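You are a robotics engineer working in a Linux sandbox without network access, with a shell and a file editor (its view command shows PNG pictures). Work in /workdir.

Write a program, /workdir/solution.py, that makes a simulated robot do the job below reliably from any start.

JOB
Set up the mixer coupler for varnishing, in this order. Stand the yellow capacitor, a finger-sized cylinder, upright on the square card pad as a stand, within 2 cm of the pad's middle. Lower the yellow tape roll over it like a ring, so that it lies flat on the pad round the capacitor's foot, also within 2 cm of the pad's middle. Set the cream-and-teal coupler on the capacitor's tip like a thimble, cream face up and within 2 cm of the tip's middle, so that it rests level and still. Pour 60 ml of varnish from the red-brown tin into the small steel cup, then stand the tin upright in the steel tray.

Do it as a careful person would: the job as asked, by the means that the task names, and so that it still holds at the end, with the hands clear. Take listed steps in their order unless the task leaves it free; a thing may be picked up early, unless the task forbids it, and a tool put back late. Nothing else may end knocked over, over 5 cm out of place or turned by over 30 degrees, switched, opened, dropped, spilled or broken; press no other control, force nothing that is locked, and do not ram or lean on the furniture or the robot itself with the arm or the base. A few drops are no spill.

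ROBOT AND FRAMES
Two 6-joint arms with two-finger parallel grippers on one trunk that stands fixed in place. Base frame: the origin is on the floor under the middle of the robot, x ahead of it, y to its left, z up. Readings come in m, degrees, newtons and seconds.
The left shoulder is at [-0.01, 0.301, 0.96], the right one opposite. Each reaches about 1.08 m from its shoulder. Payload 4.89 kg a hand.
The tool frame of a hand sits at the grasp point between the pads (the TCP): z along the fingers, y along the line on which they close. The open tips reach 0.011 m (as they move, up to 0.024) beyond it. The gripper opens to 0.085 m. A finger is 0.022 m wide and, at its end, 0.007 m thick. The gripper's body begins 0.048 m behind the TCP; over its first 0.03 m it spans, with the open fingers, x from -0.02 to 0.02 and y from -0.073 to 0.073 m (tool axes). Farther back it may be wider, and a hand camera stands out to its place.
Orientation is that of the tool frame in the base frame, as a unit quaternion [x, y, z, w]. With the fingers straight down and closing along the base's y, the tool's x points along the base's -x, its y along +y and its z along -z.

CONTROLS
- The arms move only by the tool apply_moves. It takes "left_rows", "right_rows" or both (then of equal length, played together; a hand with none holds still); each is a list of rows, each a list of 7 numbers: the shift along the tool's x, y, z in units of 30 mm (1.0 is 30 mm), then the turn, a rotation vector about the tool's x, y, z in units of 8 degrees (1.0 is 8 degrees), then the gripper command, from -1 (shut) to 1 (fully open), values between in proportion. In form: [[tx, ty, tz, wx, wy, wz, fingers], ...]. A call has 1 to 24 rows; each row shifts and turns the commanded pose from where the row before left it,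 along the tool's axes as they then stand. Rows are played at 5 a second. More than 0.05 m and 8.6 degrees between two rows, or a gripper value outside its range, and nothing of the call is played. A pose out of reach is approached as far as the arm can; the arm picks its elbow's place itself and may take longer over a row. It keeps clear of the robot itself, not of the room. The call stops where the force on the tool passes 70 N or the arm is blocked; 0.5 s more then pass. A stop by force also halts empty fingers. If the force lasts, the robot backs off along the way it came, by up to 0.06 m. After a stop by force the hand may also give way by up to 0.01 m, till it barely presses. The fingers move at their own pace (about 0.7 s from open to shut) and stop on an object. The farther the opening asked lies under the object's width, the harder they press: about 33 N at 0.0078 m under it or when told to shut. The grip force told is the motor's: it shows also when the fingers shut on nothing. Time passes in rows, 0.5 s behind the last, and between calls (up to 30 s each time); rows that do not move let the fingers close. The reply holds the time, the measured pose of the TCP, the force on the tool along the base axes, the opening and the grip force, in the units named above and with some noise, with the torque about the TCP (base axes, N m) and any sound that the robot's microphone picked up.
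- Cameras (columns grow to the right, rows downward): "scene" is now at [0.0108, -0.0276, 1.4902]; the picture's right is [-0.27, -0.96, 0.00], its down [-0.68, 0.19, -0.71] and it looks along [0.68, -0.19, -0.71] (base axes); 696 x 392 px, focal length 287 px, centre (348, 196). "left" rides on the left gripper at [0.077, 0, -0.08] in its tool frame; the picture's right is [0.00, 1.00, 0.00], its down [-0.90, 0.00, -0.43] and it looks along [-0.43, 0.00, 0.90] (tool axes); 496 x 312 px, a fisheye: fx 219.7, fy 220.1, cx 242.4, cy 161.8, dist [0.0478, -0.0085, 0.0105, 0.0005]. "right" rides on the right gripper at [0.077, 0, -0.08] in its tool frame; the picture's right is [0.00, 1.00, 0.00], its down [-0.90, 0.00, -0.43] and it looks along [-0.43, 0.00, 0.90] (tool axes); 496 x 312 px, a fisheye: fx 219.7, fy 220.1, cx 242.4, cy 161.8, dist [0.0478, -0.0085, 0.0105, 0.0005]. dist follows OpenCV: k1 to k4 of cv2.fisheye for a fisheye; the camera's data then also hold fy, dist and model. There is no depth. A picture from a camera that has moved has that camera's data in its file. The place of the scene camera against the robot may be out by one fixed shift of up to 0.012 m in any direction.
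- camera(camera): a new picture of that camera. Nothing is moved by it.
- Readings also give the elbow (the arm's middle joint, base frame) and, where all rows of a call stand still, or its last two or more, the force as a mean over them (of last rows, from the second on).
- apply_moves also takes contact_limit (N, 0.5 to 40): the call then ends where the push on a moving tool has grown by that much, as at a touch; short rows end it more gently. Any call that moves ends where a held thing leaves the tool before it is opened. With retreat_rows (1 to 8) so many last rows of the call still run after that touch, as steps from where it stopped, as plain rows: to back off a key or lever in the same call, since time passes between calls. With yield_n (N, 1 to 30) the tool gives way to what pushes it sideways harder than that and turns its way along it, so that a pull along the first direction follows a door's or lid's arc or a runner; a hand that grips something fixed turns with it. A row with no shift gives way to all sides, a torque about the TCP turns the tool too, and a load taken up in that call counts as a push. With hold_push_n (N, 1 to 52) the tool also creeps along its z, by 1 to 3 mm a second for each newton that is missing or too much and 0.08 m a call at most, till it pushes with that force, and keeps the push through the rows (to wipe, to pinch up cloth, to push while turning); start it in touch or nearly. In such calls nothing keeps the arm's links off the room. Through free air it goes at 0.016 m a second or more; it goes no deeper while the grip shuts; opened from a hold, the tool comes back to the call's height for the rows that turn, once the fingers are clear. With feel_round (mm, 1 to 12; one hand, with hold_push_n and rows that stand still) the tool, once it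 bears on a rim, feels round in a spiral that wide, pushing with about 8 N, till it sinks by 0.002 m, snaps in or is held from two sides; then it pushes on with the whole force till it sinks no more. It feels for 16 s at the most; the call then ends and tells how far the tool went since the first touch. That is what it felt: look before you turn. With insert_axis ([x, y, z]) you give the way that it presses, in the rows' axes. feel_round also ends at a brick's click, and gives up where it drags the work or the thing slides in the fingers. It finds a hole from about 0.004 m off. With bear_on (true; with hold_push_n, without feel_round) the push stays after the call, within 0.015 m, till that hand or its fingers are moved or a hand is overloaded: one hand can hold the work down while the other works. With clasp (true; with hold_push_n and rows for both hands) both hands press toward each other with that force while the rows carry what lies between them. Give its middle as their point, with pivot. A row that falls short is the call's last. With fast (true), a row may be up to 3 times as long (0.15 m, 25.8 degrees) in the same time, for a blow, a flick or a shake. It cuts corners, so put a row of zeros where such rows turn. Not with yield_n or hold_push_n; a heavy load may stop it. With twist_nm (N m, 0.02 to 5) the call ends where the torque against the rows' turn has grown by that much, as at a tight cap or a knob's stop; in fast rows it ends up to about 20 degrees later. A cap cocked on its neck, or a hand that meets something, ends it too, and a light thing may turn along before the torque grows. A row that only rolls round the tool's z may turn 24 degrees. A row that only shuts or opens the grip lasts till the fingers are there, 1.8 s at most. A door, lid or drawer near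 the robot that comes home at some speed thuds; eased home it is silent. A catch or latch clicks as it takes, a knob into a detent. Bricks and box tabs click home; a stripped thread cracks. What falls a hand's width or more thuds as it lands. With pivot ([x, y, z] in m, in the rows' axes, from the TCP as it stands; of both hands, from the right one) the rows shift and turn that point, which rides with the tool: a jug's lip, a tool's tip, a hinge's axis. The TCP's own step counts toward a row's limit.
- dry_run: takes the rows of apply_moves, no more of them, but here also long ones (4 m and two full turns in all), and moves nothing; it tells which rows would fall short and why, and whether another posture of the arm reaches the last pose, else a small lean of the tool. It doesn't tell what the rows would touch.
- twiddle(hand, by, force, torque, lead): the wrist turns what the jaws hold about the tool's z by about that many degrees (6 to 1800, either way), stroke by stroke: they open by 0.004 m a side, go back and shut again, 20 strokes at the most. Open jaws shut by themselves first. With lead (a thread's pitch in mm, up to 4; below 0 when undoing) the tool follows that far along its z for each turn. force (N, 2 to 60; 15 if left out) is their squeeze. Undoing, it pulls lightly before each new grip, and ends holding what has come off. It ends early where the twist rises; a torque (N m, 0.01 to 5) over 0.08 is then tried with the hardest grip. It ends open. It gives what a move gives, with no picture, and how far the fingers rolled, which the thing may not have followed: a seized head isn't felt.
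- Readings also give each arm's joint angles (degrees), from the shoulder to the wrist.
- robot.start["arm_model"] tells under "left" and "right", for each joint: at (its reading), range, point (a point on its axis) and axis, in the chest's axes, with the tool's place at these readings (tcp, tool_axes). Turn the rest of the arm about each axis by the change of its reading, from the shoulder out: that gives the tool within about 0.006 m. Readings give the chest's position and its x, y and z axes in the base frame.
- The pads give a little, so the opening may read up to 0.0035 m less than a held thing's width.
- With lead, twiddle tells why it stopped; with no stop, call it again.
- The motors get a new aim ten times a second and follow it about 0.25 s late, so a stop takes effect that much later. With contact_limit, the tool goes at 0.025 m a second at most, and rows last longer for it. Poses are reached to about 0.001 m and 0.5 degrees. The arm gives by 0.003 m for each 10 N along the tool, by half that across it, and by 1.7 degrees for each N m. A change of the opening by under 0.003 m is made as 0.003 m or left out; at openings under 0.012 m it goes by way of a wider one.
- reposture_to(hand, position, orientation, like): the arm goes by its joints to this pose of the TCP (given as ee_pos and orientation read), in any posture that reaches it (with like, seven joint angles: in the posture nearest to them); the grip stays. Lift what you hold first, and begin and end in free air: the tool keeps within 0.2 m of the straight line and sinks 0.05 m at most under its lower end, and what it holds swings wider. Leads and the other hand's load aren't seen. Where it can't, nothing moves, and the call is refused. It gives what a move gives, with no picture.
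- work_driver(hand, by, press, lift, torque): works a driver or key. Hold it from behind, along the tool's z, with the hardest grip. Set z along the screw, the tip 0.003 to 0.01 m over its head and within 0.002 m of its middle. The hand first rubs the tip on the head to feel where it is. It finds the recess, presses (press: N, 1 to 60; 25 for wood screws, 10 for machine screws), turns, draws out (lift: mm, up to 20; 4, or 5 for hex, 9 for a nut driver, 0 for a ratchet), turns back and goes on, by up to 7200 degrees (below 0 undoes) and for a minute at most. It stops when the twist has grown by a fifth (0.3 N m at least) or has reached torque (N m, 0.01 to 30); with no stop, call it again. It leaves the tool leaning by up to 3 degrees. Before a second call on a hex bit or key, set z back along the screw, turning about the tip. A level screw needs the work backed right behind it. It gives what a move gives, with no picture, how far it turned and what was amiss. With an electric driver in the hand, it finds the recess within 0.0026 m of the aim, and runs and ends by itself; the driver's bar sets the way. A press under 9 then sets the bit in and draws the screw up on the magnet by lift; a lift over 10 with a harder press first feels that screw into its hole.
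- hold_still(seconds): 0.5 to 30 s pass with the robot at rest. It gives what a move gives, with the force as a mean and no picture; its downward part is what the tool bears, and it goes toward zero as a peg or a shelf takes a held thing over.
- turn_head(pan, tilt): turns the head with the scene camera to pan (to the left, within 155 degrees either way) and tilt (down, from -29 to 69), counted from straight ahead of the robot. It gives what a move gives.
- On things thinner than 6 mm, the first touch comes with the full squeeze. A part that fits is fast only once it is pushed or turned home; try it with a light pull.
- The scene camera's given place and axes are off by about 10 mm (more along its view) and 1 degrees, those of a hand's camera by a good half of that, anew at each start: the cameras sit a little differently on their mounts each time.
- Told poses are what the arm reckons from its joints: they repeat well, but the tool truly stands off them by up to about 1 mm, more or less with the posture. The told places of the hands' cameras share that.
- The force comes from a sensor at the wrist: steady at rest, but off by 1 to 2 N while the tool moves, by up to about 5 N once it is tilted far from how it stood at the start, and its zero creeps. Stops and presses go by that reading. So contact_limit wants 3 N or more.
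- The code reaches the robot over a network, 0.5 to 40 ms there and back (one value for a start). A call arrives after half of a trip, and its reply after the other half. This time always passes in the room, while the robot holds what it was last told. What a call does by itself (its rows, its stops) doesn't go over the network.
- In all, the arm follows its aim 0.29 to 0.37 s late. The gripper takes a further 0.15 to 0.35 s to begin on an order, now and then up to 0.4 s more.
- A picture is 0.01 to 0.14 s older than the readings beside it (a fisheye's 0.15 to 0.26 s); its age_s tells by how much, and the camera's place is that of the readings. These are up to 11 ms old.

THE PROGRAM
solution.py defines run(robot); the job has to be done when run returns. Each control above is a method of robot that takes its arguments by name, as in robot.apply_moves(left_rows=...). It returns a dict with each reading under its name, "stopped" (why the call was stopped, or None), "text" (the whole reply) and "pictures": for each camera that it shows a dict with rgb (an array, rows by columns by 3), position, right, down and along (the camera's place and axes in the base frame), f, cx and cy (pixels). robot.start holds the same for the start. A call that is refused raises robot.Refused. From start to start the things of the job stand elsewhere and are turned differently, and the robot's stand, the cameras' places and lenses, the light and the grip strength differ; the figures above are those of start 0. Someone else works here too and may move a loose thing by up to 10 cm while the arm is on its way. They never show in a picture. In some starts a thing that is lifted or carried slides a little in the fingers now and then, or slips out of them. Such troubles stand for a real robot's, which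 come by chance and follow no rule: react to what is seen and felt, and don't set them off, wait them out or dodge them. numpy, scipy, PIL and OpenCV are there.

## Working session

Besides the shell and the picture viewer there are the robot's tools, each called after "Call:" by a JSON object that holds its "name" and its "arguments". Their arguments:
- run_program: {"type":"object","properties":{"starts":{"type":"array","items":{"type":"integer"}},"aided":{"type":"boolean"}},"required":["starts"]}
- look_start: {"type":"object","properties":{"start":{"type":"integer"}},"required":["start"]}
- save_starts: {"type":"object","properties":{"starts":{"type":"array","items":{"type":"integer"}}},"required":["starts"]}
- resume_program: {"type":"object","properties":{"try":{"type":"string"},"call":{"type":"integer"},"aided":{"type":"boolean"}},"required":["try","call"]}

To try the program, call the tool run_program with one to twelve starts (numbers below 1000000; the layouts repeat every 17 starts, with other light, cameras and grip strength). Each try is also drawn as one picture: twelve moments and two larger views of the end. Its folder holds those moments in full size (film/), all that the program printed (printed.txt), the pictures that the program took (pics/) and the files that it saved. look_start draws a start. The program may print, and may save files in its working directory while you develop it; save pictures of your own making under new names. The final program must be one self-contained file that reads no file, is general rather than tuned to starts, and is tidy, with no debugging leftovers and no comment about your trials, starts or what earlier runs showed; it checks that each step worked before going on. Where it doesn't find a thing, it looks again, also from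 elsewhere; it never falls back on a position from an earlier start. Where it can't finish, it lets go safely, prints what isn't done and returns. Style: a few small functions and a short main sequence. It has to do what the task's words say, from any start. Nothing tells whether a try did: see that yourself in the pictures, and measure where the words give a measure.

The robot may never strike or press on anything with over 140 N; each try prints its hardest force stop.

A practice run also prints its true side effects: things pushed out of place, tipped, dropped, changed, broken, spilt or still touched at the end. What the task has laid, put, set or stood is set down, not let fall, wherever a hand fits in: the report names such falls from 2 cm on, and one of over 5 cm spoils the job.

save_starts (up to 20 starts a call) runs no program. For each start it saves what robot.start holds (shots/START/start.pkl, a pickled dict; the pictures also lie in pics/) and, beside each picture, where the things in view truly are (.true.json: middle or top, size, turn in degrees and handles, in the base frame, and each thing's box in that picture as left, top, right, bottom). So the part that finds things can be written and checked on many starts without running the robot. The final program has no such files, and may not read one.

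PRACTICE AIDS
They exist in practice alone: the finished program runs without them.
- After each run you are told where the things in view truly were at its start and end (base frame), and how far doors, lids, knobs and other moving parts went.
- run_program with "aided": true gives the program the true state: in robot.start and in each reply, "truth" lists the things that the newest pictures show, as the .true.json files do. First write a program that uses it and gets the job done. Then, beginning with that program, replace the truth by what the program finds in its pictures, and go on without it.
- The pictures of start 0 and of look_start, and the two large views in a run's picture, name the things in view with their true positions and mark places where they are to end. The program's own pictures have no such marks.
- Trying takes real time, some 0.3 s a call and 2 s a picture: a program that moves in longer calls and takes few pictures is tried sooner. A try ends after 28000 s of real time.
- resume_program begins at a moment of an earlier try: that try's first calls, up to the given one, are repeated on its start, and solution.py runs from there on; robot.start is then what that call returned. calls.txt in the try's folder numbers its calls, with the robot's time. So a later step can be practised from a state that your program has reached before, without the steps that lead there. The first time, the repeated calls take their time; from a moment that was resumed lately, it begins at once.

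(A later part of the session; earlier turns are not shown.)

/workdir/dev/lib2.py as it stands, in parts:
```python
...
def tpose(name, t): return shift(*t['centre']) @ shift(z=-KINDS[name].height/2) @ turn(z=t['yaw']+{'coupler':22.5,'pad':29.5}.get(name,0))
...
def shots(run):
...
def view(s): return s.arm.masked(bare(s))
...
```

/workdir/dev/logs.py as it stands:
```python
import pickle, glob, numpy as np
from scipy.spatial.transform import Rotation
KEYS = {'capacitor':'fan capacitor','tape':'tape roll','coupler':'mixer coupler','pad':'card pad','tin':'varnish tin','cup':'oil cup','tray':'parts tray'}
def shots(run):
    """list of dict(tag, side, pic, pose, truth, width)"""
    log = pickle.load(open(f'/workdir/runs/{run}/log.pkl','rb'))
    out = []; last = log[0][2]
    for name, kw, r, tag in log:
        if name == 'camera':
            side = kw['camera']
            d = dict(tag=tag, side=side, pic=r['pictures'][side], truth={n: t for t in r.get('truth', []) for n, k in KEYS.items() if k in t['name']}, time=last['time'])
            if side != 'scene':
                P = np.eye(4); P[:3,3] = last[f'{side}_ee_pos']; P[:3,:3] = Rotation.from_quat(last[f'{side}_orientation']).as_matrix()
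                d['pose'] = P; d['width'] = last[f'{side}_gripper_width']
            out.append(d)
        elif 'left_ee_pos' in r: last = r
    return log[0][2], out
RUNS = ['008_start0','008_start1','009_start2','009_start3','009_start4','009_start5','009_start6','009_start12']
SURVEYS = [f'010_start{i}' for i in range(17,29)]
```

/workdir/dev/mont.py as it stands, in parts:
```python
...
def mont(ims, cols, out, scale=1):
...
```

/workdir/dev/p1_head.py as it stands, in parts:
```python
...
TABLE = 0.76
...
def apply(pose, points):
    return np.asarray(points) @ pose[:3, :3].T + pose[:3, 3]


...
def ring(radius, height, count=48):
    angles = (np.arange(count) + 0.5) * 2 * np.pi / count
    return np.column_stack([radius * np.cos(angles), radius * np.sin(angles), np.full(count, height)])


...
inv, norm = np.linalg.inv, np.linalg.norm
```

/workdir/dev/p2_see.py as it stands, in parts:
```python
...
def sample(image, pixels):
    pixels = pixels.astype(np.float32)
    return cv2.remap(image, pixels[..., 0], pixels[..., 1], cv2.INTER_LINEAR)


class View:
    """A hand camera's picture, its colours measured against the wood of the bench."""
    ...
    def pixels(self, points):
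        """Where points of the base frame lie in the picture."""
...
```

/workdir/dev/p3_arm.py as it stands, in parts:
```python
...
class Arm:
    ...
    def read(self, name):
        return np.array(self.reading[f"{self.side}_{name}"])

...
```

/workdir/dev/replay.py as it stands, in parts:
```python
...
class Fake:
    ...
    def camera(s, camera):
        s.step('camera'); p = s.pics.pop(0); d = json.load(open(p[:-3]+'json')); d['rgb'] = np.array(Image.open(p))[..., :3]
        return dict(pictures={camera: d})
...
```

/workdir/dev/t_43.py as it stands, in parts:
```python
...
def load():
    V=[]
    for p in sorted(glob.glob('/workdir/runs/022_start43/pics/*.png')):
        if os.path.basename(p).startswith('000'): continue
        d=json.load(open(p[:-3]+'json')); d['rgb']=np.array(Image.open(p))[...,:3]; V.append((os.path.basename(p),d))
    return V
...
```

```bash
cd /workdir/dev; cat p4_job.py
```

```text
# ---------------------------------------------------------------- routes
# A route lists poses of a thing, counted from its target's foot in a frame whose x points the way the hand comes.

def route(stops, end=np.eye(4)):
    return [shift(-back, 0, up) @ end for back, up in stops]


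def lip_over_cup(tilt, skew):
    """The tin at a tilt, its lip just over the cup and the rest clear of the rim; skew turns the hand round the tin."""
    cos, sin = np.cos(np.radians(tilt)), np.sin(np.radians(max(tilt, 1)))
    height = KINDS["cup"].height + min((0.009 + 0.02 * cos) / sin, 0.014 + KINDS["tin"].height * cos)
    return shift(-0.012, 0, height) @ turn(y=tilt) @ shift(-0.042, 0, -KINDS["tin"].height) @ turn(z=skew)


def pour_route(skew):
    """The stops on the way to the cup, and the tilts that follow."""
    return (route([(0.1, -0.029), (0.055, 0.015), (0, 0)], lip_over_cup(0, skew)),
            [lip_over_cup(tilt, skew) for tilt in (25, 45, 60, 72)])


def pick_route(name):
    """Down round the thing; the tin's rim is wider than the jaws open, so they come at its wall from behind."""
    if name == "tin":
        return route([(0.08, 0.11), (0.032, 0.07), (0.032, 0), (0, 0)])
    return route([(0.04, 0.12), (0, 0.07), (0, 0.035), (0, 0)])


def seat_in_hand(name, lean):
    """The pose that a well gripped thing has in the tool frame."""
    height, depth = KINDS[name].hold
    return shift(z=depth) @ inv(leaning(lean)) @ shift(z=-height)


GOALS = {  # thing: what it goes on, and the route there
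    "capacitor": ("pad", route([(0.1, 0.03), (0.05, 0.03), (0, 0.02), (0, 0)], shift(z=0.003))),
    "tape": ("capacitor", route([(0.1, 0.04), (0.06, 0.068), (0, 0.066), (0, 0)])),
    "coupler": ("capacitor", route([(0.1, -0.01), (0.06, 0.02), (0, 0.018), (0, 0)], shift(z=0.052))),
    "tin": ("tray", route([(0.19, 0.105), (0.08, 0.105), (0, 0.105), (0, 0.05), (0, 0)], shift(z=0.003))),
}


# ---------------------------------------------------------------- the bench

class Bench:
    """Where the things are, and how a hand can get to them."""

    def __init__(self):
        self.places = {}
        self.blocked = []  # (target, azimuth) of the routes on which something was touched

    def foot(self, name):
        return self.places[name][:3, 3]

    def others(self, name, near=None):
        """(kind, pose) of the things that stand in the way: not this one, nor those stacked at a place."""
        return [(KINDS[other], pose) for other, pose in self.places.items()
                if other not in (name, "pad") and (near is None or norm((pose[:3, 3] - near)[:2]) > 0.02)]

    def missing(self):
        return [name for name in THINGS if not any(state.endswith(name) for state in self.places)]

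    def search(self, views, name, least):
        """Search the whole bench for a thing, standing or fallen over."""
        for state in (state for state in KINDS if state.endswith(name)):
            pose, sureness = locate(views, state, (0.78, 0, TABLE), (0.26, 0.75), self.others(name))
            if sureness > least + 0.15 * (state in FALLEN):
                self.places[state] = pose
                return

    def lose(self, name):
        del self.places[name]
        raise Trouble(f"the {name} is not where it was")

    def sight(self, view, name):
        """Take a thing's place anew from a view. Returns how far it has moved: inf if it is gone, nan if hidden."""
        kind, old = KINDS[name], self.places[name]
        corners = kind.parts(old)[0][0]
        if view.shows(view.outline(corners) @ corners) < 0.45:
            return np.nan
        pose, share = settle(view, name, [old])
        if share < 0.8:
            found, sureness = locate([view], name, old[:3, 3], (0.12, 0.12), self.others(name, old[:3, 3]))
            if sureness > share:
                pose, share = found, sureness
        if share < 0.45:
            return np.inf
        self.places[name] = pose
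        return norm((pose - old)[:3, 3])

    def sits(self, name):
        """Whether the thing has been seen at its goal."""
        base, stops = GOALS[name]
        if name not in self.places or base not in self.places:
            return False
        off = self.foot(name) - self.foot(base) - stops[-1][:3, 3]
        return norm(off[:2]) < (0.03 if name == "tin" else 0.012) and abs(off[2]) < 0.001

    def tool(self, target, azimuth, stop, seat):
        return shift(*self.foot(target)) @ turn(z=azimuth) @ stop @ inv(seat)

    def crowding(self, arm, poses, obstacles, load):
        """How near hand and load come, at the poses, to the bench, the things and the clutter at its back."""
        balls = np.vstack([arm.balls(pose, load) for pose in poses])
        gap = (balls[:, 2] - balls[:, 3])[balls[:, 3] > 0.03].min() - TABLE
        for kind, place in obstacles:
            middles = apply(inv(place), balls[:, :3])
            away = np.hypot(np.maximum(kind.outside(middles), 0), np.maximum(middles[:, 2] - kind.height, 0))
            gap = min(gap, (away - balls[:, 3]).min())
        depth = (balls[:, 0] + balls[:, 3])[balls[:, 2] - balls[:, 3] < TABLE + 0.17].max(initial=0)
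        return 300 * max(0, 0.025 - gap) + 20 * max(0, depth - 0.93)

    def astray(self, things):
        """How far, on average, the poses of a thing lie outside the strip of the bench that is known to be free."""
        xs, strip = np.array(things)[:, 0, 3], [place[0, 3] for place in self.places.values()]
        return abs(xs - np.clip(xs, min(strip), max(strip))).mean()

    def carry(self, arm, goal):
        """The way for a held thing to a tool pose: low, and round other things rather than over them."""
        def way(height, bulge):
            start, end = [shift(z=max(TABLE + height, min(feet)) - foot) @ pose for foot, pose in zip(feet, ends)]
            straight, aside = arm.between(start, end), turn(z=bearing((end - start)[:3, 3]))[:3, 1]
            return lambda part: arm.within_reach(shift(*aside * bulge * np.sin(np.pi * part)) @ straight(part))

        def cost(choice):
            poses = np.array([*map(way(*choice), np.linspace(0, 1, 25))])
            return (self.crowding(arm, poses, self.others(arm.held), KINDS[arm.held].balls(arm.seat))
                    + 200 * self.astray(poses @ arm.seat) + 50 * choice[0] + 5 * abs(choice[1]))

        ends = np.array([arm.aim, goal])
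        feet, bulges = (ends @ arm.seat)[:, 2, 3], (0, -0.04, 0.04, -0.08, 0.08, -0.13, 0.13)
        return way(*min(product((0.03, 0.04, 0.055, 0.07, 0.09, 0.11), bulges), key=cost))

    def plan(self, arm, name, target, stops, seat):
        """The side from which a route is least awkward to take: (cost, azimuth)."""
        def cost(azimuth):
            poses = [self.tool(target, azimuth, stop, seat) for stop in stops]
            if not all(arm.reaches(pose) for pose in poses):
                return np.inf
            spare = min(arm.posture(pose)[0] for pose in poses)
            swing = abs(arm.heading(poses[0]) - arm.heading(arm.aim))
            touches = sum(at == target and abs((azimuth - side + 180) % 360 - 180) < 30 for at, side in self.blocked)
            first = poses[0] @ seat
            detour = norm(first[:2, 3] - self.foot(name)[:2]) + 2 * self.astray([first]) if name != target else 0
            return (self.crowding(arm, poses, obstacles, load) + 30 * max(0, 0.05 - spare)
                    + swing / 360 + 2 * touches + 5 * detour)

        obstacles, azimuths = self.others(name, self.foot(target)), np.arange(0, 360, 10)
        load = [] if name == target else KINDS[name].balls(seat)
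        if name == target and arm.held != name:
            azimuths = bearing(self.places[name][:3, 0]) + 180 * (seat[2, 0] > 0) + np.array(KINDS[name].sides)
        return min((cost(azimuth), azimuth) for azimuth in azimuths)

    def plan_pour(self, arm, seat):
        """The best way round to hold the tin for pouring: (cost, skew)."""
        return min((self.plan(arm, "tin", "cup", sum(pour_route(skew), []), seat)[0] + abs(skew) / 30, skew)
                   for skew in (0, -25, 25, -50, 50))


# ---------------------------------------------------------------- the job

class Job:
    def __init__(self, robot):
        self.arms = [Arm(robot, side, robot.start) for side in ("left", "right")]
        self.bench = Bench()
        self.lookouts = {}  # for each thing that has been set down, an arm and a pose that show it
        self.fills = []  # the millilitres gauged in the tin before any ran out
        self.keep, self.poured = None, False  # the millilitres that are to stay in the tin; whether the rest is out

    def park(self, arm):
        pose = shift(0.48, 0.55 * np.sign(arm.base[1]), 1.1) @ turn(z=180) @ leaning(0)
        if norm((pose - arm.aim)[:3, 3]) > 0.02:
            arm.rise()
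            arm.go(pose)

    def use(self, arm):
        self.park(self.arms[arm is self.arms[0]])
        arm.rise()

    def survey(self):
        """Sweep the bench with both hands' cameras till the place of every thing is known."""
        views = []
        for height, roll, least in ((1.08, 180, 0.5), (1.02, 150, 0.42), (1.12, 210, 0.38)):
            if not self.bench.missing():
                return
            self.put_back()
            for arm in self.arms:
                self.use(arm)
                for x, y in ((0.62, 0), (0.73, 0.15), (0.64, 0.3), (0.74, 0.45), (0.62, 0.6)):
                    pose = shift(x, y * np.sign(arm.base[1]), height) @ turn(z=roll) @ leaning(0)
                    if arm.reaches(pose):
                        arm.go(pose)
                        views.append(arm.masked(arm.look()))
            for name in self.bench.missing():
                self.bench.search(views, name, least)
        if self.bench.missing():
            raise Trouble("not found: " + ", ".join(self.bench.missing()))

    def look_round(self, arm, name):
        """Look at a thing from several sides. Returns the views and the pose that each of them shows."""
        views, poses = [], []
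        for least, roll, x, y, away in ((0, 180, 0, 0, 0.17), (0, 290, 0, 0, 0.17), (0, 290, 0, 0, 0.08),
                                        (0, 180, -0.05, 0.05, 0.08), (30, 180, 0, 0, 0.12), (0, 180, 0.03, -0.04, 0.08),
                                        (0, 70, 0, 0, 0.08), (0, 70, -0.04, 0, 0.14), (30, 70, 0, 0, 0.13)):
            top = self.bench.foot(name) + KINDS[name].height * UP
            for lean in range(least, 50, 15):
                pose = shift(*top) @ turn(z=bearing(top - arm.base)) @ leaning(lean) @ turn(z=-roll) @ shift(x, y, -away)
                pose[2, 3] = max(pose[2, 3], TABLE + 0.13)
                if arm.reaches(pose):
                    arm.go(pose)
                    view = arm.masked(arm.look())
                    moved = self.bench.sight(view, name)
                    if 0.03 < moved < np.inf:
                        raise Trouble(f"the {name} has been moved")
                    if moved < np.inf:
                        views.append(view)
                        poses.append(self.bench.places[name])
                    break
        if len(views) < 5:
            self.bench.lose(name)
        return views, poses

    def calibrate(self, arm, name):
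        """Learn from views of a thing how the hand's camera really sits."""
        mount, pose, share = true_mount(name, *self.look_round(arm, name))
        if share < 0.6:
            raise Trouble(f"the views of the {name} disagree")
        arm.mount, arm.calibrated, self.bench.places[name] = mount, True, pose

    def seek(self, arm, name):
        """Look at a thing, if need be from other places too, before giving it up as lost. Returns how far it has moved."""
        for step in (None, (-0.02, 0.04, 0.03), (-0.02, -0.08, 0.02)):
            if step:
                arm.go(shift(*step) @ arm.aim, step=0.02)
            moved = self.bench.sight(arm.masked(arm.look()), name)
            if moved < np.inf:
                return moved
        self.bench.lose(name)

    def travel(self, arm, goal):
        """Cross the bench to a pose."""
        if arm.held:
            way = self.bench.carry(arm, goal)
            arm.go(way(0), step=0.02)
            arm.follow(way, step=0.02, twist=6)
        else:
            arm.rise()
        arm.go(goal, step=0.03, twist=6)

    def close_in(self, arm, name, target, stops, beyond=()):
        """Take a route, looking at its target at each stop; where that has moved, back out and start again."""
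        for attempt in range(4):
            cost, azimuth = self.bench.plan(arm, name, target, [*stops, *beyond], arm.seat)
            if cost == np.inf:
                self.put_back()
                raise Trouble(f"the {target} is out of the {arm.side} arm's reach")
            self.travel(arm, self.bench.tool(target, azimuth, stops[0], arm.seat))
            moved, passed = self.seek(arm, target), []
            while not moved > 0.01 and len(passed) < len(stops) - 1:
                passed.append(arm.aim)
                touched = arm.feel(self.bench.tool(target, azimuth, stops[len(passed)], arm.seat)) > 0.003
                moved = self.bench.sight(arm.masked(arm.look()), target)
                if touched:
                    self.bench.blocked.append((target, azimuth))
                moved = np.inf if touched else np.nan if moved == np.inf and attempt > 1 else moved
            if not moved > 0.01:
                return azimuth
            for pose in passed[::-1]:
                arm.go(pose, step=0.02)
        raise Trouble(f"the {arm.side} hand did not get to the {target}")

    def take(self, name):
        """Have a thing in the hand that is best placed for all that is still to be done with it."""
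        for arm in self.arms:
            if arm.held == name:
                return arm
        self.put_back()
        choices = []
        for arm in self.arms:
            for lean in (45,) if name == "tin" else (25, 40):
                seat = seat_in_hand(name, lean)
                cost = self.bench.plan(arm, name, *GOALS[name], seat)[0]
                if name == "tin" and not self.poured:
                    cost = min(cost, 20) + self.bench.plan_pour(arm, seat)[0]
                cost += self.bench.plan(arm, name, name, pick_route(name), seat)[0]
                choices.append((cost + lean / 30 + (not arm.calibrated), arm, lean))
        cost, arm, lean = min(choices, key=lambda choice: choice[0])
        if cost == np.inf:
            raise Trouble(f"neither arm can take the {name} where it is needed")
        self.use(arm)
        if not arm.calibrated:
            self.calibrate(arm, name)
        self.pick(arm, name, lean)
        return arm

    def pick(self, arm, name, lean):
        arm.seat = seat_in_hand(name, lean)
        self.close_in(arm, name, name, pick_route(name))
        width = arm.jaws(0)
        if abs(width - 2 * KINDS[name].half[-1]) > 0.006:
            self.release(arm, name)
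            raise Trouble(f"the jaws missed the {name}")
        if name == "tin":
            self.find_flats(arm)
        arm.held, arm.source = name, arm.aim @ arm.seat

    def find_flats(self, arm):
        """The tin's wall has twelve flats and sits fast only on these: grip it where it is narrowest."""
        def width(angle):
            arm.jaws(OPEN)
            arm.go(tin @ turn(z=angle) @ inv(arm.seat), twist=4)
            return arm.jaws(0)

        tin, angles = arm.aim @ arm.seat, np.array([0, -10, 10])
        widths = np.array([arm.read("gripper_width"), *map(width, angles[1:])])
        width(np.angle(-widths @ np.exp(12j * np.radians(angles)), deg=True) / 12)

    def release(self, arm, name):
        """Open the jaws and leave the thing by the way that they came."""
        arm.jaws(OPEN)
        arm.held, thing = None, arm.aim @ arm.seat
        for stop in pick_route(name)[-2::-1]:
            arm.go(thing @ stop @ inv(arm.seat), step=0.015)

    def put_back(self):
        """Set a held thing down where it was taken from."""
        for arm in self.arms:
            if arm.held:
                goal = arm.source @ inv(arm.seat)
                self.travel(arm, shift(z=0.03) @ goal)
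                arm.feel(shift(z=-0.008) @ goal)
                self.release(arm, arm.held)

    def tumble(self, name):
        """Give a thing that has fallen over a quarter turn toward standing upright."""
        def plan(lean):
            return self.bench.plan(arm, name, name, pick_route(name), seat_in_hand(name, lean))

        self.put_back()
        arm = min(self.arms, key=lambda arm: norm(arm.base - self.bench.foot(name)))
        self.use(arm)
        if name == "lying capacitor":
            self.bench.places[name] = by_print(*self.look_round(arm, name))
        lean = min((-25, -15, 55), key=lambda lean: plan(lean)[0] + (lean != -25))
        self.pick(arm, name, lean)
        lean = 55 if lean < 0 else -25
        arm.seat = seat_in_hand(name, lean)
        goal = self.bench.tool(name, plan(lean)[1], np.eye(4), arm.seat)
        self.travel(arm, shift(z=0.04) @ goal)
        arm.feel(shift(z=-0.01) @ goal)
        self.release(arm, name)
        del self.bench.places[name]

    def take_stock(self):
        """Find all things, and stand up any that have fallen over."""
        self.survey()
        for name in FALLEN:
            if name in self.bench.places:
                self.tumble(name)
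                self.survey()
        if FALLEN.keys() & self.bench.places.keys():
            raise Trouble("a thing has fallen over again")

    def put(self, name):
        """Set a thing down on its goal by touch, and see that it stays there."""
        arm = self.take(name)
        base, stops = GOALS[name]
        azimuth = self.close_in(arm, name, base, stops[:-1], stops[-1:])
        if base in GOALS and not self.bench.sits(base):
            raise Trouble(f"the {base} has left its place")
        goal = self.bench.tool(base, azimuth, stops[-1], arm.seat)
        arm.feel(shift(z=arm.pose[2, 3] - goal[2, 3]) @ goal)
        if not 0 < arm.feel(shift(z=-0.008) @ goal, step=0.004) < 0.018:
            raise Trouble(f"the {name} did not come to rest at the right height")
        self.release(arm, name)
        self.bench.places[name] = shift(*self.bench.foot(base)) @ turn(z=azimuth) @ stops[-1]
        self.lookouts[name] = arm, arm.aim
        self.check(name)

    def check(self, name):
        """See, from where the hand left it, that a thing stands on its goal."""
        arm, lookout = self.lookouts[name]
        self.use(arm)
        arm.go(lookout)
        if name != "tin":
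            self.seek(arm, name)
        elif not arm.look().share("yellow", apply(self.bench.places[name], ring(0.02, 0.03))) > 0.5:
            self.bench.lose(name)
        if name != "coupler":
            self.bench.sight(arm.masked(arm.look()), GOALS[name][0])
        if not self.bench.sits(name):
            raise Trouble(f"the {name} is off its place")

    def pour(self):
        """Tilt the tin over the cup bit by bit, gauging what is left in it, till the dose is out."""
        def tilt_to(goal):
            tilt = tilt_of(arm.aim @ arm.seat)
            for angle in np.linspace(tilt, goal, int(abs(goal - tilt) / 8) + 2)[1:]:
                arm.go(cup @ lip_over_cup(angle, skew) @ inv(arm.seat), step=0.01, twist=1.5 if goal > tilt else 4)

        arm = self.take("tin")
        skew = self.bench.plan_pour(arm, arm.seat)[1]
        azimuth = self.close_in(arm, "tin", "cup", *pour_route(skew))
        cup, tilt = shift(*self.bench.foot("cup")) @ turn(z=azimuth), 28
        try:
            while not self.poured:
                if tilt > 80:
                    raise Trouble("the tin gives no more")
                tilt_to(tilt)
                arm.wait(2)
                left, room = self.measure(arm, cup)
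                if self.keep is None:
                    self.fills.append(left)
                    self.keep = np.median(self.fills[-3:]) - DOSE if room - left < 20 else None
                wanted = left + 8 if self.keep is None else max(left - 15, self.keep)
                tilt = tilt_of(arm.aim @ arm.seat) + np.clip((max(left, room - 4) - wanted) / 5.5, 0.3, 3)
                self.poured = self.keep is not None and left < self.keep + 1.5
        finally:
            tilt_to(0)

    def measure(self, arm, cup):
        """The millilitres in the tilted tin and those that it could hold, while the cup still stands under it."""
        for _ in range(3):
            moved = self.bench.sight(arm.masked(arm.look()), "cup")
            if norm(self.bench.foot("cup") - cup[:3, 3]) > 0.01:
                break
            if arm.level is not None and moved < np.inf:
                tin = arm.pose @ arm.seat
                return volume(tin, arm.level), volume(tin, brim(tin))
        raise Trouble("the varnish or the cup is not seen as expected")

    def recover(self):
        """After a trouble: note a thing that has slipped out, and get the hands up."""
        for arm in self.arms:
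            arm.wait(1)
            if arm.held and arm.empty:
                del self.bench.places[arm.held]
                arm.held = None
                arm.jaws(OPEN)
            arm.rise()

    def open_steps(self):
        stack = [name for name in ("capacitor", "tape", "coupler") if not self.bench.sits(name)]
        return stack + ["varnish"] * (not self.poured) + ["tin"] * (not self.bench.sits("tin"))

    def finish(self):
        self.put_back()
        for arm in self.arms:
            self.park(arm)


def persevere(job, work):
    """Do some work. After a trouble take it up again, unless that has come three times."""
    troubles = []
    while len(troubles) < 12 and all(troubles.count(trouble) < 3 for trouble in troubles):
        try:
            if troubles:
                job.recover()
            return work()
        except (Trouble, job.arms[0].robot.Refused) as trouble:
            troubles.append(str(trouble))
            print("Trouble:", trouble)


def run(robot):
    def work():
        job.take_stock()
        for step in job.open_steps():
            job.pour() if step == "varnish" else job.put(step)
        job.check("coupler")

    job = Job(robot)
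    persevere(job, work)
    persevere(job, job.finish)
    print("Not done: " + ", ".join(job.open_steps()) if job.open_steps() else "Done.")
```

```bash
cd /workdir/dev; cat t_43.py; cat lib2.py; cat t_locate.py; cat t_fall.py; ls ../runs | tail -30; free -m
```

```text
from lib2 import *
import json
from PIL import Image
def load():
    V=[]
    for p in sorted(glob.glob('/workdir/runs/022_start43/pics/*.png')):
        if os.path.basename(p).startswith('000'): continue
        d=json.load(open(p[:-3]+'json')); d['rgb']=np.array(Image.open(p))[...,:3]; V.append((os.path.basename(p),d))
    return V
if __name__=='__main__':
    c=np.array([.922,-.539,.786]); ims=[]
    for n,d in load()[20:]:
        v=View(d,np.eye(4)); q=np.int32(v.pixels(c)); h=40
        if 10<q[0]<486 and 10<q[1]<302:
            im=cv2.copyMakeBorder(d['rgb'],h,h,h,h,0)[q[1]:q[1]+2*h,q[0]:q[0]+2*h]; y=cv2.copyMakeBorder(np.uint8(255*v.colours['yellow']),h,h,h,h,0)[q[1]:q[1]+2*h,q[0]:q[0]+2*h]
            ims.append(cv2.resize(np.vstack([im,np.dstack([y]*3)]),None,fx=2,fy=2)); print(n,end=' ')
    mont(ims[:8],8,'/workdir/pics/tip.png')
import sys, pickle, os, time, glob
src = ''.join(open('/workdir/dev/'+f).read() for f in ('p1_head.py','p2_see.py','p3_arm.py','p4_job.py'))
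src = src.replace("    return scaled * slack, float(np.mean(trust", "    fit.last = marks, misses(scaled), trust\n    return scaled * slack, float(np.mean(trust")
exec(src, globals())
from logs import KEYS
from mont import mont
def tpose(name, t): return shift(*t['centre']) @ shift(z=-KINDS[name].height/2) @ turn(z=t['yaw']+{'coupler':22.5,'pad':29.5}.get(name,0))
class Shot: pass
def shots(run):
    log = pickle.load(open(f'/workdir/runs/{run}/log.pkl','rb')); out = {}; last = log[0][2]; truth = {}
    for i,(name, kw, r, tag) in enumerate(log):
        truth = {**truth, **{n: t for t in r.get('truth', []) for n, k in KEYS.items() if k in t['name']}}
        if name == 'camera':
            s = Shot(); s.i, s.tag, s.side, s.truth, s.run = i, tag, kw['camera'], truth, run; s.pic = r['pictures'][s.side]; s.places = r['dev']['places']
            s.arm = Arm.__new__(Arm); s.arm.side, s.arm.reading = s.side, last; s.arm.mount, s.arm.held, s.arm.seat = r['dev']['arms'][s.side]
            out[i] = s
        elif 'left_ee_pos' in r: last = r
    return out
def bare(s): return View(s.pic, s.arm.mount)
def view(s): return s.arm.masked(bare(s))
def draw(v, K=1, half=None, centre=None):
    marks, miss, trust = fit.last
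    im = cv2.resize(v.picture['rgb'], None, fx=K, fy=K, interpolation=cv2.INTER_CUBIC)
    k = 0; allp = []
    for vv, part, P, N, F, C in marks:
        for n, f in zip(N, F):
            if vv is v:
                q = f + n*miss[k]/max(n@n,1e-6); allp.append(q)
                cv2.circle(im, tuple(np.int32((q+.5)*K)), 1, (0,0,255), -1)
                cv2.circle(im, tuple(np.int32((f+.5)*K)), 1, (0,255,0) if trust[k]>.5 and abs(miss[k])<1 else (255,0,0), -1)
            k += 1
    if half is None: return im
    c = np.int32((np.mean(allp,0) if centre is None else np.array(centre))*K)
    im = cv2.copyMakeBorder(im, half*K, half*K, half*K, half*K, cv2.BORDER_CONSTANT)
    c = np.clip(c, 0, [496*K, 312*K])
    return im[c[1]:c[1]+2*half*K, c[0]:c[0]+2*half*K].copy()
from lib import *
import time, sys
from multiprocessing import Pool
def one(run):
    st,S = shots(run)
    S = [s for s in S if s['tag'].startswith('survey')][:10]
    V = [view(s) for s in S]
    T = {}
    for s in S: T.update(s['truth'])
    line = run[4:].ljust(8); t0=time.time(); taken=[]
    for n in KINDS:
        p, sc = locate(V, n, (.78,0,TABLE), (.26,.75), taken)
        t = tpose(n,T[n]); dy = (rotvec(inv(t)@p)[2]+45)%90-45
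        q, sc2 = locate(V, n, (.78,0,TABLE), (.26,.75), taken+[(Kind(tuple(h+.01 for h in KINDS[n].half),0,0,0,0),t)])
        taken.append((KINDS[n], p))
        line += f" | {n[:3]} {1000*norm((p-t)[:2,3]):3.0f} {sc:.2f}/{sc2:.2f}" + (f' {dy:3.0f}' if n in ('pad','tray') else '')
    return line + f' {time.time()-t0:.0f}s'
cv2.setNumThreads(1)
with Pool(2) as p:
    for l in p.imap(one, RUNS[5:]+SURVEYS[2:10]+['013_start10','013_start9']): print(l, flush=True)
from lib2 import *
from multiprocessing import Pool
def one(a):
    run, first, names = a
    S=[s for s in shots(run).values() if s.i>first and s.tag.startswith('survey')][:10]
    V=[view(s) for s in S]; T={}
    for s in S: T.update(s.truth)
    line=run.ljust(12); t0=time.time()
    for n in names:
        taken=[(KINDS[o],tpose(o,T[o])) for o in (THINGS[:THINGS.index(n)] if first==0 else THINGS) if o!=n and o!='pad' and o in T]
        line+=f' || {n[:3]} tilt {T[n]["tilt"]}'
        for st in KINDS:
            if st.endswith(n):
                p,sc=locate(V,st,(.78,0,TABLE),(.26,.75),taken); line+=f' {st[:2]} {sc:.2f}@{1000*norm((p[:3,3]-T[n]["centre"])[:2]):.0f}'
    return line+f' {time.time()-t0:.0f}s'
cv2.setNumThreads(1)
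if __name__=='__main__':
    jobs=[(a.split(':')[0],int(a.split(':')[1]),a.split(':')[2].split(',')) for a in sys.argv[1:]]
    with Pool(2) as p:
        for l in p.imap(one,jobs): print(l,flush=True)
020_start10
020_start12
020_start14
020_start3
020_start5
021_start29
021_start30
021_start31
021_start32
021_start33
021_start34
021_start35
021_start36
021_start37
021_start38
021_start39
021_start40
022_start41
022_start42
022_start43
022_start44
022_start45
022_start46
022_start47
022_start48
022_start49
022_start50
022_start52
022_start53
023_start43
               total        used        free      shared  buff/cache   available
Mem:            3984         351        3409          13         456        3632
Swap:              0           0           0
```

```bash
cd /workdir/dev; cat lib.py | head -40; cat > t_mat.py <<'E'
from t_43 import *
V=load()[20:]
c=np.array([.922,-.539,.786]); ims=[]
for n,d in V:
    v=View(d,np.eye(4)); q=v.pixels(c)
    if 60<q[0]<440 and 30<q[1]<280: ims.append((norm(v.camera[:3,3]-c),n,d))
ims.sort(key=lambda a:a[0]); print([(round(a[0],2),a[1]) for a in ims])
mont([cv2.resize(a[2]['rgb'],None,fx=1.5,fy=1.5) for a in ims[:4]],2,'/workdir/pics/tip.png')
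E
python t_mat.py
```

```text
import sys, pickle, os, time
src = ''.join(open('/workdir/dev/'+f).read() for f in ('p1_head.py','p2_see.py'))
src = src.replace("    return scaled * slack, float(np.mean(trust", "    fit.last = marks, misses(scaled), trust\n    return scaled * slack, float(np.mean(trust")
exec(src, globals())
from logs import *
from mont import mont
def tpose(name, t):
    return shift(*t['centre']) @ shift(z=-KINDS[name].height/2) @ turn(z=t['yaw']+{'coupler':22.5,'pad':29.5}.get(name,0))
def view(s, mount=None, fingers=True):
    v = View(s['pic'], np.eye(4) if mount is None else mount)
    opening = s['width']; tip = 0.024 - 0.15 * opening
    finger = [(opening / 2, tip), (opening / 2 + 0.009, tip), (0.4 * opening, -0.06), (0.05 + 0.3 * opening, -0.06)]
    for side in (-1, 1) if fingers else ():
        v.hide(apply(s['pose'], [[x, side * y, z] for x in (-0.014, 0.014) for y, z in finger]))
    return v
def draw(v, K=3, half=70, centre=None):
    marks, miss, trust = fit.last
    im = cv2.resize(v.picture['rgb'], None, fx=K, fy=K, interpolation=cv2.INTER_CUBIC)
    k = 0; allp = []
    for vv, part, P, N, F, C in marks:
        for n, f in zip(N, F):
            if vv is v:
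                q = f + n*miss[k]; allp.append(q)
                cv2.circle(im, tuple(np.int32((q+.5)*K)), 1, (0,0,255), -1)
                cv2.circle(im, tuple(np.int32((f+.5)*K)), 1, (0,255,0) if trust[k]>.5 and abs(miss[k])<1 else (255,0,0), -1)
            k += 1
    c = np.int32((np.mean(allp,0) if centre is None else np.array(centre))*K)
    im = cv2.copyMakeBorder(im, half*K, half*K, half*K, half*K, cv2.BORDER_CONSTANT)
    c = np.clip(c, 0, [496*K, 312*K])
    return im[c[1]:c[1]+2*half*K, c[0]:c[0]+2*half*K].copy()
MOUNTS = pickle.load(open('/workdir/dev/mounts.pkl','rb'))
def cview(run, s, **k): return view(s, MOUNTS[run, s['side']], **k)
def tagged(S, tag): return [s for s in S if s['tag']==tag]
def nominal(s, held):
    lean = 45 if held=='tin' else np.degrees(np.arccos(-s['pose'][2,2]))
    return shift(z=KINDS[held].hold[1]) @ inv(leaning(lean)) @ shift(z=-KINDS[held].hold[0])
[(np.float64(0.21), '053_right.png'), (np.float64(0.26), '057_right.png'), (np.float64(0.3), '059_right.png'), (np.float64(0.33), '062_right.png'), (np.float64(0.42), '116_right.png'), (np.float64(0.46), '090_right.png'), (np.float64(0.49), '118_right.png'), (np.float64(0.54), '092_right.png'), (np.float64(0.55), '114_right.png'), (np.float64(0.57), '087_right.png'), (np.float64(0.59), '111_right.png'), (np.float64(0.6), '085_right.png')]
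```

View /workdir/pics/tip.png

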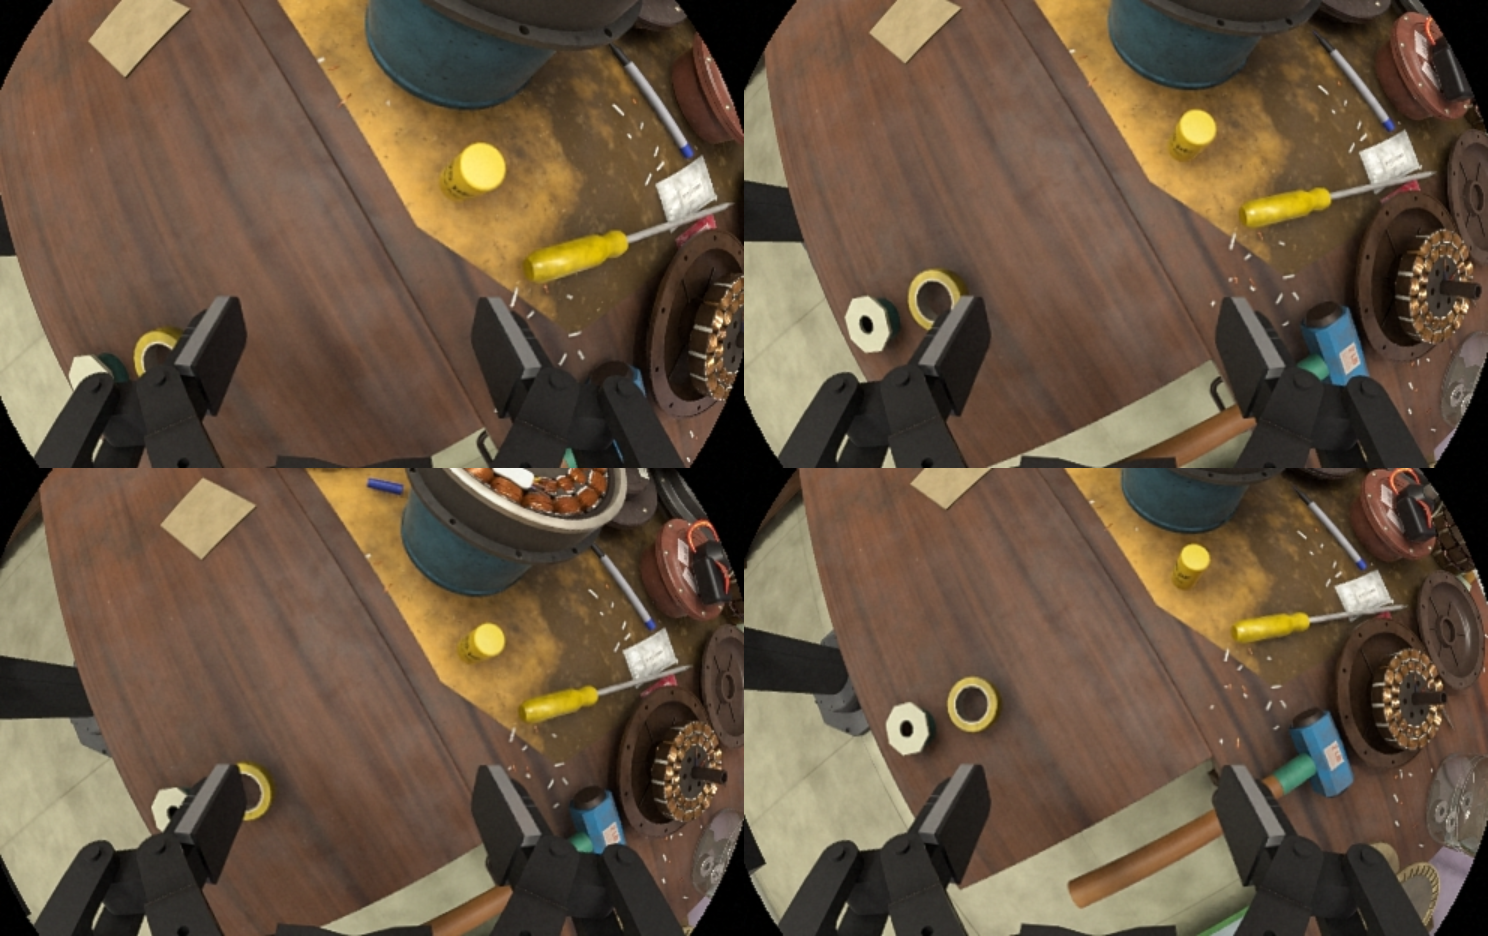

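```bash
cd /workdir/dev; cat > t_mat2.py <<'E'
from lib2 import *
import json
def rgbs(pic):
    logs = np.log(cv2.GaussianBlur(pic["rgb"].astype(np.float32), (0, 0), 0.6) + 6)
    r, g, b = logs.transpose(2, 0, 1)
    wood = (abs(r - g - 0.34) < 0.16) & (abs(g - b - 0.21) < 0.19) & (g > 3.7)
    return logs - np.median(logs[wood], axis=0)
def st(a):
    if len(a)==0: return '-'
    a=np.vstack(a); f=lambda x:'%5.2f %5.2f %5.2f'%tuple(np.percentile(x,[10,50,90]))
    return f(a[:,0]-a[:,1])+' /'+f(a[:,1]-a[:,2])+' /%5.2f'%np.median(a[:,1])
runs=sorted(os.path.basename(os.path.dirname(p)) for p in glob.glob('/workdir/runs/02[12]_*/log.pkl'))
for run in runs:
    S=[s for s in shots(run).values() if s.tag.startswith('survey')][:10]
    T={}
    for s in S: T.update(s.truth)
    A={k:[] for k in ('top','side','tape','mat')}
    for s in S:
        v=view(s); L=rgbs(s.pic); cam=v.camera[:3,3]
        def get(P):
            q=v.pixels(P); ok=sample(v.clear,q[None])[0]>.9
            return sample(L,q[None])[0][ok]
        c=tpose('capacitor',T['capacitor']); t=tpose('tape',T['tape'])
        if norm(cam-c[:3,3])<.45:
            A['top'].append(get(apply(c,ring(.005,.052)))); A['side'].append(get(apply(c,ring(.004,.015))))
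        if norm(cam-t[:3,3])<.45: A['tape'].append(get(apply(t,ring(.022,.018))))
        G=np.array([[x,y,TABLE] for x in np.arange(.8,.98,.005) for y in np.arange(-.7,.7,.005)])
        G=G[(norm(G-cam,axis=1)<.45)&np.all([norm((G-T[n]['centre'])[:,:2],axis=1)>.1 for n in ('capacitor','tape','tin')],0)]
        if len(G):
            a=get(G); A['mat'].append(a[(a[:,1]-a[:,2]>.25)&(a[:,1]>.3)])
    print(run[9:].ljust(3),' | '.join(st([a for a in A[k] if len(a)]) for k in A))
E
python t_mat2.py
```

```text
29  - | - | - | -
30  -0.19 -0.17 -0.11 / 0.40  0.53  0.63 / 0.88 | -0.20 -0.17 -0.14 / 0.38  0.53  0.65 / 0.89 | -0.21 -0.16 -0.04 / 0.05  0.14  0.43 / 0.51 | -
31  -0.23 -0.21 -0.07 / 0.23  0.47  0.55 / 0.89 | -0.26 -0.24 -0.15 / 0.28  0.38  0.76 / 0.92 | - | -
32  -0.16 -0.13 -0.12 / 0.46  0.66  0.92 / 0.87 | -0.15 -0.07 -0.01 / 0.48  0.98  1.18 / 0.11 | -0.19 -0.17 -0.11 / 0.07  0.25  0.47 / 0.49 | -
33  - | - | - | -
34  -0.24 -0.18 -0.15 / 0.33  0.51  0.68 / 0.81 | -0.18 -0.16 -0.08 / 0.45  0.61  1.03 / 0.60 | -0.21 -0.19 -0.17 / 0.19  0.30  0.38 / 0.68 | -
35  -0.25 -0.21 -0.13 / 0.35  0.42  0.50 / 0.90 | -0.27 -0.21 -0.11 / 0.33  0.40  0.95 / 0.90 | -0.22 -0.17 -0.09 /-0.03  0.09  0.33 / 0.08 | -
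36  - | - | -0.21 -0.20 -0.18 / 0.20  0.23  0.29 / 0.75 | -
37  -0.23 -0.21 -0.17 / 0.30  0.46  0.57 / 0.90 | -0.24 -0.19 -0.12 / 0.27  0.49  0.89 / 0.74 | -0.21 -0.19 -0.07 /-0.02  0.23  0.38 / 0.61 | -
38  - | - | -0.22 -0.19 -0.10 / 0.04  0.24  0.47 / 0.64 | -
39  -0.18 -0.11 -0.07 / 0.51  0.70  1.06 / 0.35 | -0.09 -0.08 -0.05 / 0.18  0.50  0.88 /-0.01 | -0.18 -0.08 -0.02 /-0.07 -0.04  0.23 /-0.03 | -
40  -0.25 -0.21 -0.16 / 0.29  0.42  0.78 / 0.95 | -0.21 -0.09  0.00 / 0.37  1.03  1.25 / 0.32 | -0.22 -0.20 -0.18 / 0.17  0.22  0.37 / 0.80 | -
41  -0.16 -0.15 -0.09 / 0.42  0.63  0.81 / 0.85 | -0.16 -0.08 -0.03 / 0.59  0.90  1.22 / 0.47 | - | -
42  -0.26 -0.25 -0.24 / 0.37  0.38  0.44 / 0.91 | -0.19 -0.10 -0.07 / 0.56  1.08  1.22 / 0.27 | -0.21 -0.18 -0.15 / 0.19  0.31  0.49 / 0.64 | -
44  -0.19 -0.17 -0.17 / 0.45  0.49  0.52 / 0.95 | -0.14 -0.09 -0.07 / 0.67  0.97  1.15 / 0.35 | -0.20 -0.18 -0.13 / 0.04  0.23  0.50 / 0.60 | -
45  -0.23 -0.16 -0.13 / 0.26  0.58  0.97 / 0.79 | -0.20 -0.14 -0.13 / 0.31  0.68  0.82 / 0.67 | -0.21 -0.19 -0.17 / 0.09  0.28  0.49 / 0.69 | -
46  - | - | - | -
47  -0.24 -0.21 -0.17 / 0.34  0.47  0.58 / 0.85 | -0.25 -0.20 -0.13 / 0.31  0.44  0.72 / 0.85 | -0.22 -0.20 -0.16 / 0.13  0.28  0.46 / 0.69 | -
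48  -0.16 -0.15 -0.13 / 0.47  0.60  0.73 / 0.93 | -0.16 -0.09 -0.03 / 0.53  0.99  1.16 / 0.29 | - | -
49  -0.28 -0.25 -0.13 / 0.22  0.43  0.90 / 0.85 | -0.26 -0.08 -0.04 / 0.22  0.85  1.21 / 0.36 | -0.27 -0.19 -0.11 /-0.01  0.17  0.43 / 0.55 | -
50  - | - | - | -
52  -0.34 -0.29 -0.25 / 0.26  0.32  0.36 / 0.90 | -0.34 -0.24 -0.15 / 0.26  0.43  1.05 / 0.80 | -0.23 -0.22 -0.13 / 0.08  0.23  0.30 / 0.68 | -
53  - | - | -0.21 -0.19 -0.18 / 0.13  0.25  0.28 / 0.75 | -
```

```bash
cd /workdir/dev; python - <<'E'
s=open('t_mat2.py').read()
s=s.replace("S=[s for s in shots(run).values() if s.tag.startswith('survey')][:10]","S=[s for s in shots(run).values() if not s.arm.held]")
s=s.replace("    T={}\n    for s in S: T.update(s.truth)\n","")
s=s.replace("v=view(s); L","T=s.truth; v=view(s); L")
s=s.replace("        c=tpose","        if len(T)<7: continue\n        c=tpose")
s=s.replace("if norm(cam-c[:3,3])<.45:","if norm(cam-c[:3,3])<.35 and v.calibrated and T['coupler']['centre'][2]<.79:").replace("if norm(cam-t[:3,3])<.45:","if norm(cam-t[:3,3])<.35 and v.calibrated and T['coupler']['centre'][2]<.79 and norm((t-c)[:2,3])>.03:")
s=s.replace("(norm(G-cam,axis=1)<.45)","(norm(G-cam,axis=1)<.6)").replace("get(apply(c,ring(.004,.015)))","get(apply(c,ring(.004,.005)))")
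open('t_mat2.py','w').write(s)
E
python t_mat2.py
```

```text
29  -0.31 -0.28 -0.12 / 0.06  0.22  0.74 / 0.91 | -0.31 -0.24 -0.12 / 0.09  0.23  0.76 / 0.91 | -0.23 -0.17 -0.14 / 0.15  0.32  0.52 / 0.77 | -0.13 -0.05 -0.01 / 0.32  0.42  0.50 / 0.55
30  -0.33 -0.26 -0.13 / 0.17  0.28  0.80 / 0.99 | -0.32 -0.25 -0.15 / 0.17  0.28  0.54 / 0.99 | -0.19 -0.16 -0.14 / 0.22  0.51  0.71 / 0.64 | -0.07 -0.03  0.01 / 0.37  0.51  0.59 / 0.57
31  -0.29 -0.24 -0.15 / 0.17  0.36  0.68 / 0.93 | -0.29 -0.20 -0.09 / 0.17  0.33  1.05 / 0.90 | -0.20 -0.17 -0.15 / 0.17  0.31  0.68 / 0.67 | -0.06 -0.03 -0.01 / 0.34  0.43  0.53 / 0.54
32  -0.27 -0.14 -0.11 / 0.28  0.54  1.01 / 0.93 | -0.27 -0.15 -0.05 / 0.28  0.46  1.13 / 0.88 | -0.17 -0.14 -0.12 / 0.30  0.64  0.75 / 0.53 | -0.04 -0.02  0.01 / 0.38  0.50  0.58 / 0.53
33  -0.17 -0.12 -0.10 / 0.32  0.69  1.00 / 0.93 | -0.17 -0.12 -0.04 / 0.32  0.52  1.08 / 0.80 | -0.17 -0.15 -0.12 / 0.16  0.41  0.71 / 0.65 | -0.36 -0.22  0.01 / 0.34  0.39  0.45 / 0.40
34  -0.25 -0.16 -0.11 / 0.20  0.62  0.86 / 0.90 | -0.25 -0.16 -0.07 / 0.20  0.37  0.96 / 0.87 | -0.19 -0.16 -0.14 / 0.27  0.46  0.67 / 0.70 | -0.06 -0.02 -0.00 / 0.37  0.49  0.56 / 0.54
35  -0.24 -0.21 -0.18 / 0.23  0.42  0.69 / 0.93 | -0.24 -0.22 -0.11 / 0.23  0.37  1.18 / 0.95 | -0.21 -0.19 -0.17 / 0.21  0.47  0.65 / 0.69 | -0.39 -0.07 -0.03 / 0.33  0.40  0.46 / 0.57
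36  -0.23 -0.18 -0.14 / 0.21  0.45  0.93 / 0.95 | -0.23 -0.17 -0.04 / 0.21  0.39  1.13 / 0.62 | -0.20 -0.19 -0.15 / 0.07  0.25  0.52 / 0.71 | -0.36 -0.19 -0.15 / 0.30  0.36  0.42 / 0.37
37  -0.27 -0.21 -0.15 / 0.10  0.25  0.63 / 0.86 | -0.27 -0.21 -0.06 / 0.09  0.24  0.98 / 0.86 | -0.20 -0.17 -0.16 / 0.14  0.46  0.60 / 0.56 | -0.38 -0.04 -0.01 / 0.31  0.39  0.49 / 0.51
38  -0.25 -0.22 -0.10 / 0.27  0.46  0.84 / 0.98 | -0.25 -0.12 -0.06 / 0.30  0.61  1.19 / 0.73 | -0.22 -0.20 -0.14 / 0.24  0.41  0.72 / 0.74 | -0.07 -0.03  0.00 / 0.39  0.51  0.58 / 0.57
39  -0.34 -0.26 -0.10 / 0.09  0.57  0.97 / 0.87 | -0.34 -0.14 -0.05 / 0.09  0.61  1.17 / 0.83 | -0.20 -0.17 -0.14 / 0.17  0.35  0.62 / 0.78 | -0.08 -0.02  0.01 / 0.38  0.50  0.57 / 0.55
40  -0.27 -0.21 -0.11 / 0.20  0.44  0.81 / 0.88 | -0.27 -0.16 -0.07 / 0.19  0.36  1.05 / 0.84 | -0.21 -0.16 -0.15 / 0.20  0.45  0.62 / 0.76 | -0.08 -0.03  0.00 / 0.38  0.49  0.57 / 0.55
41  -0.19 -0.15 -0.11 / 0.29  0.63  0.93 / 0.95 | -0.18 -0.12 -0.04 / 0.31  0.55  1.18 / 0.73 | -0.19 -0.16 -0.13 / 0.24  0.46  0.65 / 0.72 | -0.05 -0.02  0.01 / 0.38  0.51  0.58 / 0.60
42  -0.34 -0.28 -0.11 / 0.05  0.23  0.92 / 0.90 | -0.34 -0.29 -0.13 / 0.06  0.19  0.72 / 0.91 | -0.18 -0.14 -0.12 / 0.31  0.59  0.77 / 0.60 | -0.12 -0.04  0.01 / 0.38  0.49  0.56 / 0.57
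44  -0.28 -0.21 -0.08 / 0.23  0.43  1.05 / 0.94 | -0.28 -0.21 -0.09 / 0.25  0.39  0.87 / 0.95 | -0.16 -0.14 -0.12 / 0.34  0.61  0.77 / 0.68 | -0.05 -0.01  0.02 / 0.38  0.51  0.58 / 0.57
45  -0.34 -0.19 -0.15 / 0.16  0.56  0.98 / 0.93 | -0.35 -0.24 -0.05 / 0.15  0.42  1.14 / 0.90 | -0.19 -0.16 -0.14 / 0.23  0.52  0.74 / 0.65 | -0.06 -0.04 -0.00 / 0.35  0.50  0.57 / 0.60
46  -0.18 -0.14 -0.03 / 0.11  0.58  1.05 / 0.83 | -0.18 -0.14 -0.08 / 0.33  0.56  1.22 / 0.84 | -0.18 -0.16 -0.14 / 0.18  0.36  0.61 / 0.74 | -0.25 -0.03  0.01 / 0.32  0.43  0.53 / 0.54
47  -0.28 -0.25 -0.14 / 0.12  0.25  0.79 / 0.90 | -0.28 -0.26 -0.15 / 0.12  0.23  0.59 / 0.91 | -0.18 -0.16 -0.15 / 0.25  0.52  0.70 / 0.64 | -0.14 -0.04 -0.00 / 0.36  0.48  0.55 / 0.58
48  -0.20 -0.16 -0.12 / 0.33  0.61  1.01 / 0.91 | -0.21 -0.13 -0.06 / 0.34  0.49  1.05 / 0.87 | -0.17 -0.15 -0.13 / 0.26  0.44  0.71 / 0.69 | -0.45 -0.16 -0.01 / 0.34  0.41  0.51 / 0.53
49  -0.32 -0.28 -0.17 /-0.09  0.30  0.63 / 0.78 | -0.31 -0.24 -0.06 /-0.08  0.21  1.07 / 0.76 | -0.23 -0.16 -0.14 / 0.20  0.53  0.70 / 0.53 | -0.15 -0.06 -0.02 / 0.34  0.44  0.51 / 0.52
50  -0.28 -0.23 -0.13 / 0.19  0.60  0.75 / 0.90 | -0.27 -0.16 -0.05 / 0.20  0.47  1.09 / 0.72 | -0.18 -0.15 -0.12 / 0.23  0.46  0.75 / 0.65 | -0.21 -0.05 -0.01 / 0.33  0.41  0.51 / 0.52
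52  -0.35 -0.31 -0.19 / 0.11  0.23  0.64 / 0.90 | -0.35 -0.30 -0.10 / 0.11  0.22  1.06 / 0.89 | -0.25 -0.18 -0.15 / 0.18  0.39  0.64 / 0.68 | -0.34 -0.07 -0.02 / 0.27  0.32  0.40 / 0.41
53  -0.26 -0.21 -0.14 / 0.31  0.48  0.97 / 0.90 | -0.26 -0.18 -0.10 / 0.31  0.40  1.10 / 0.86 | -0.19 -0.18 -0.16 / 0.19  0.37  0.49 / 0.75 | -0.46 -0.31 -0.18 / 0.27  0.38  0.45 / 0.51
```

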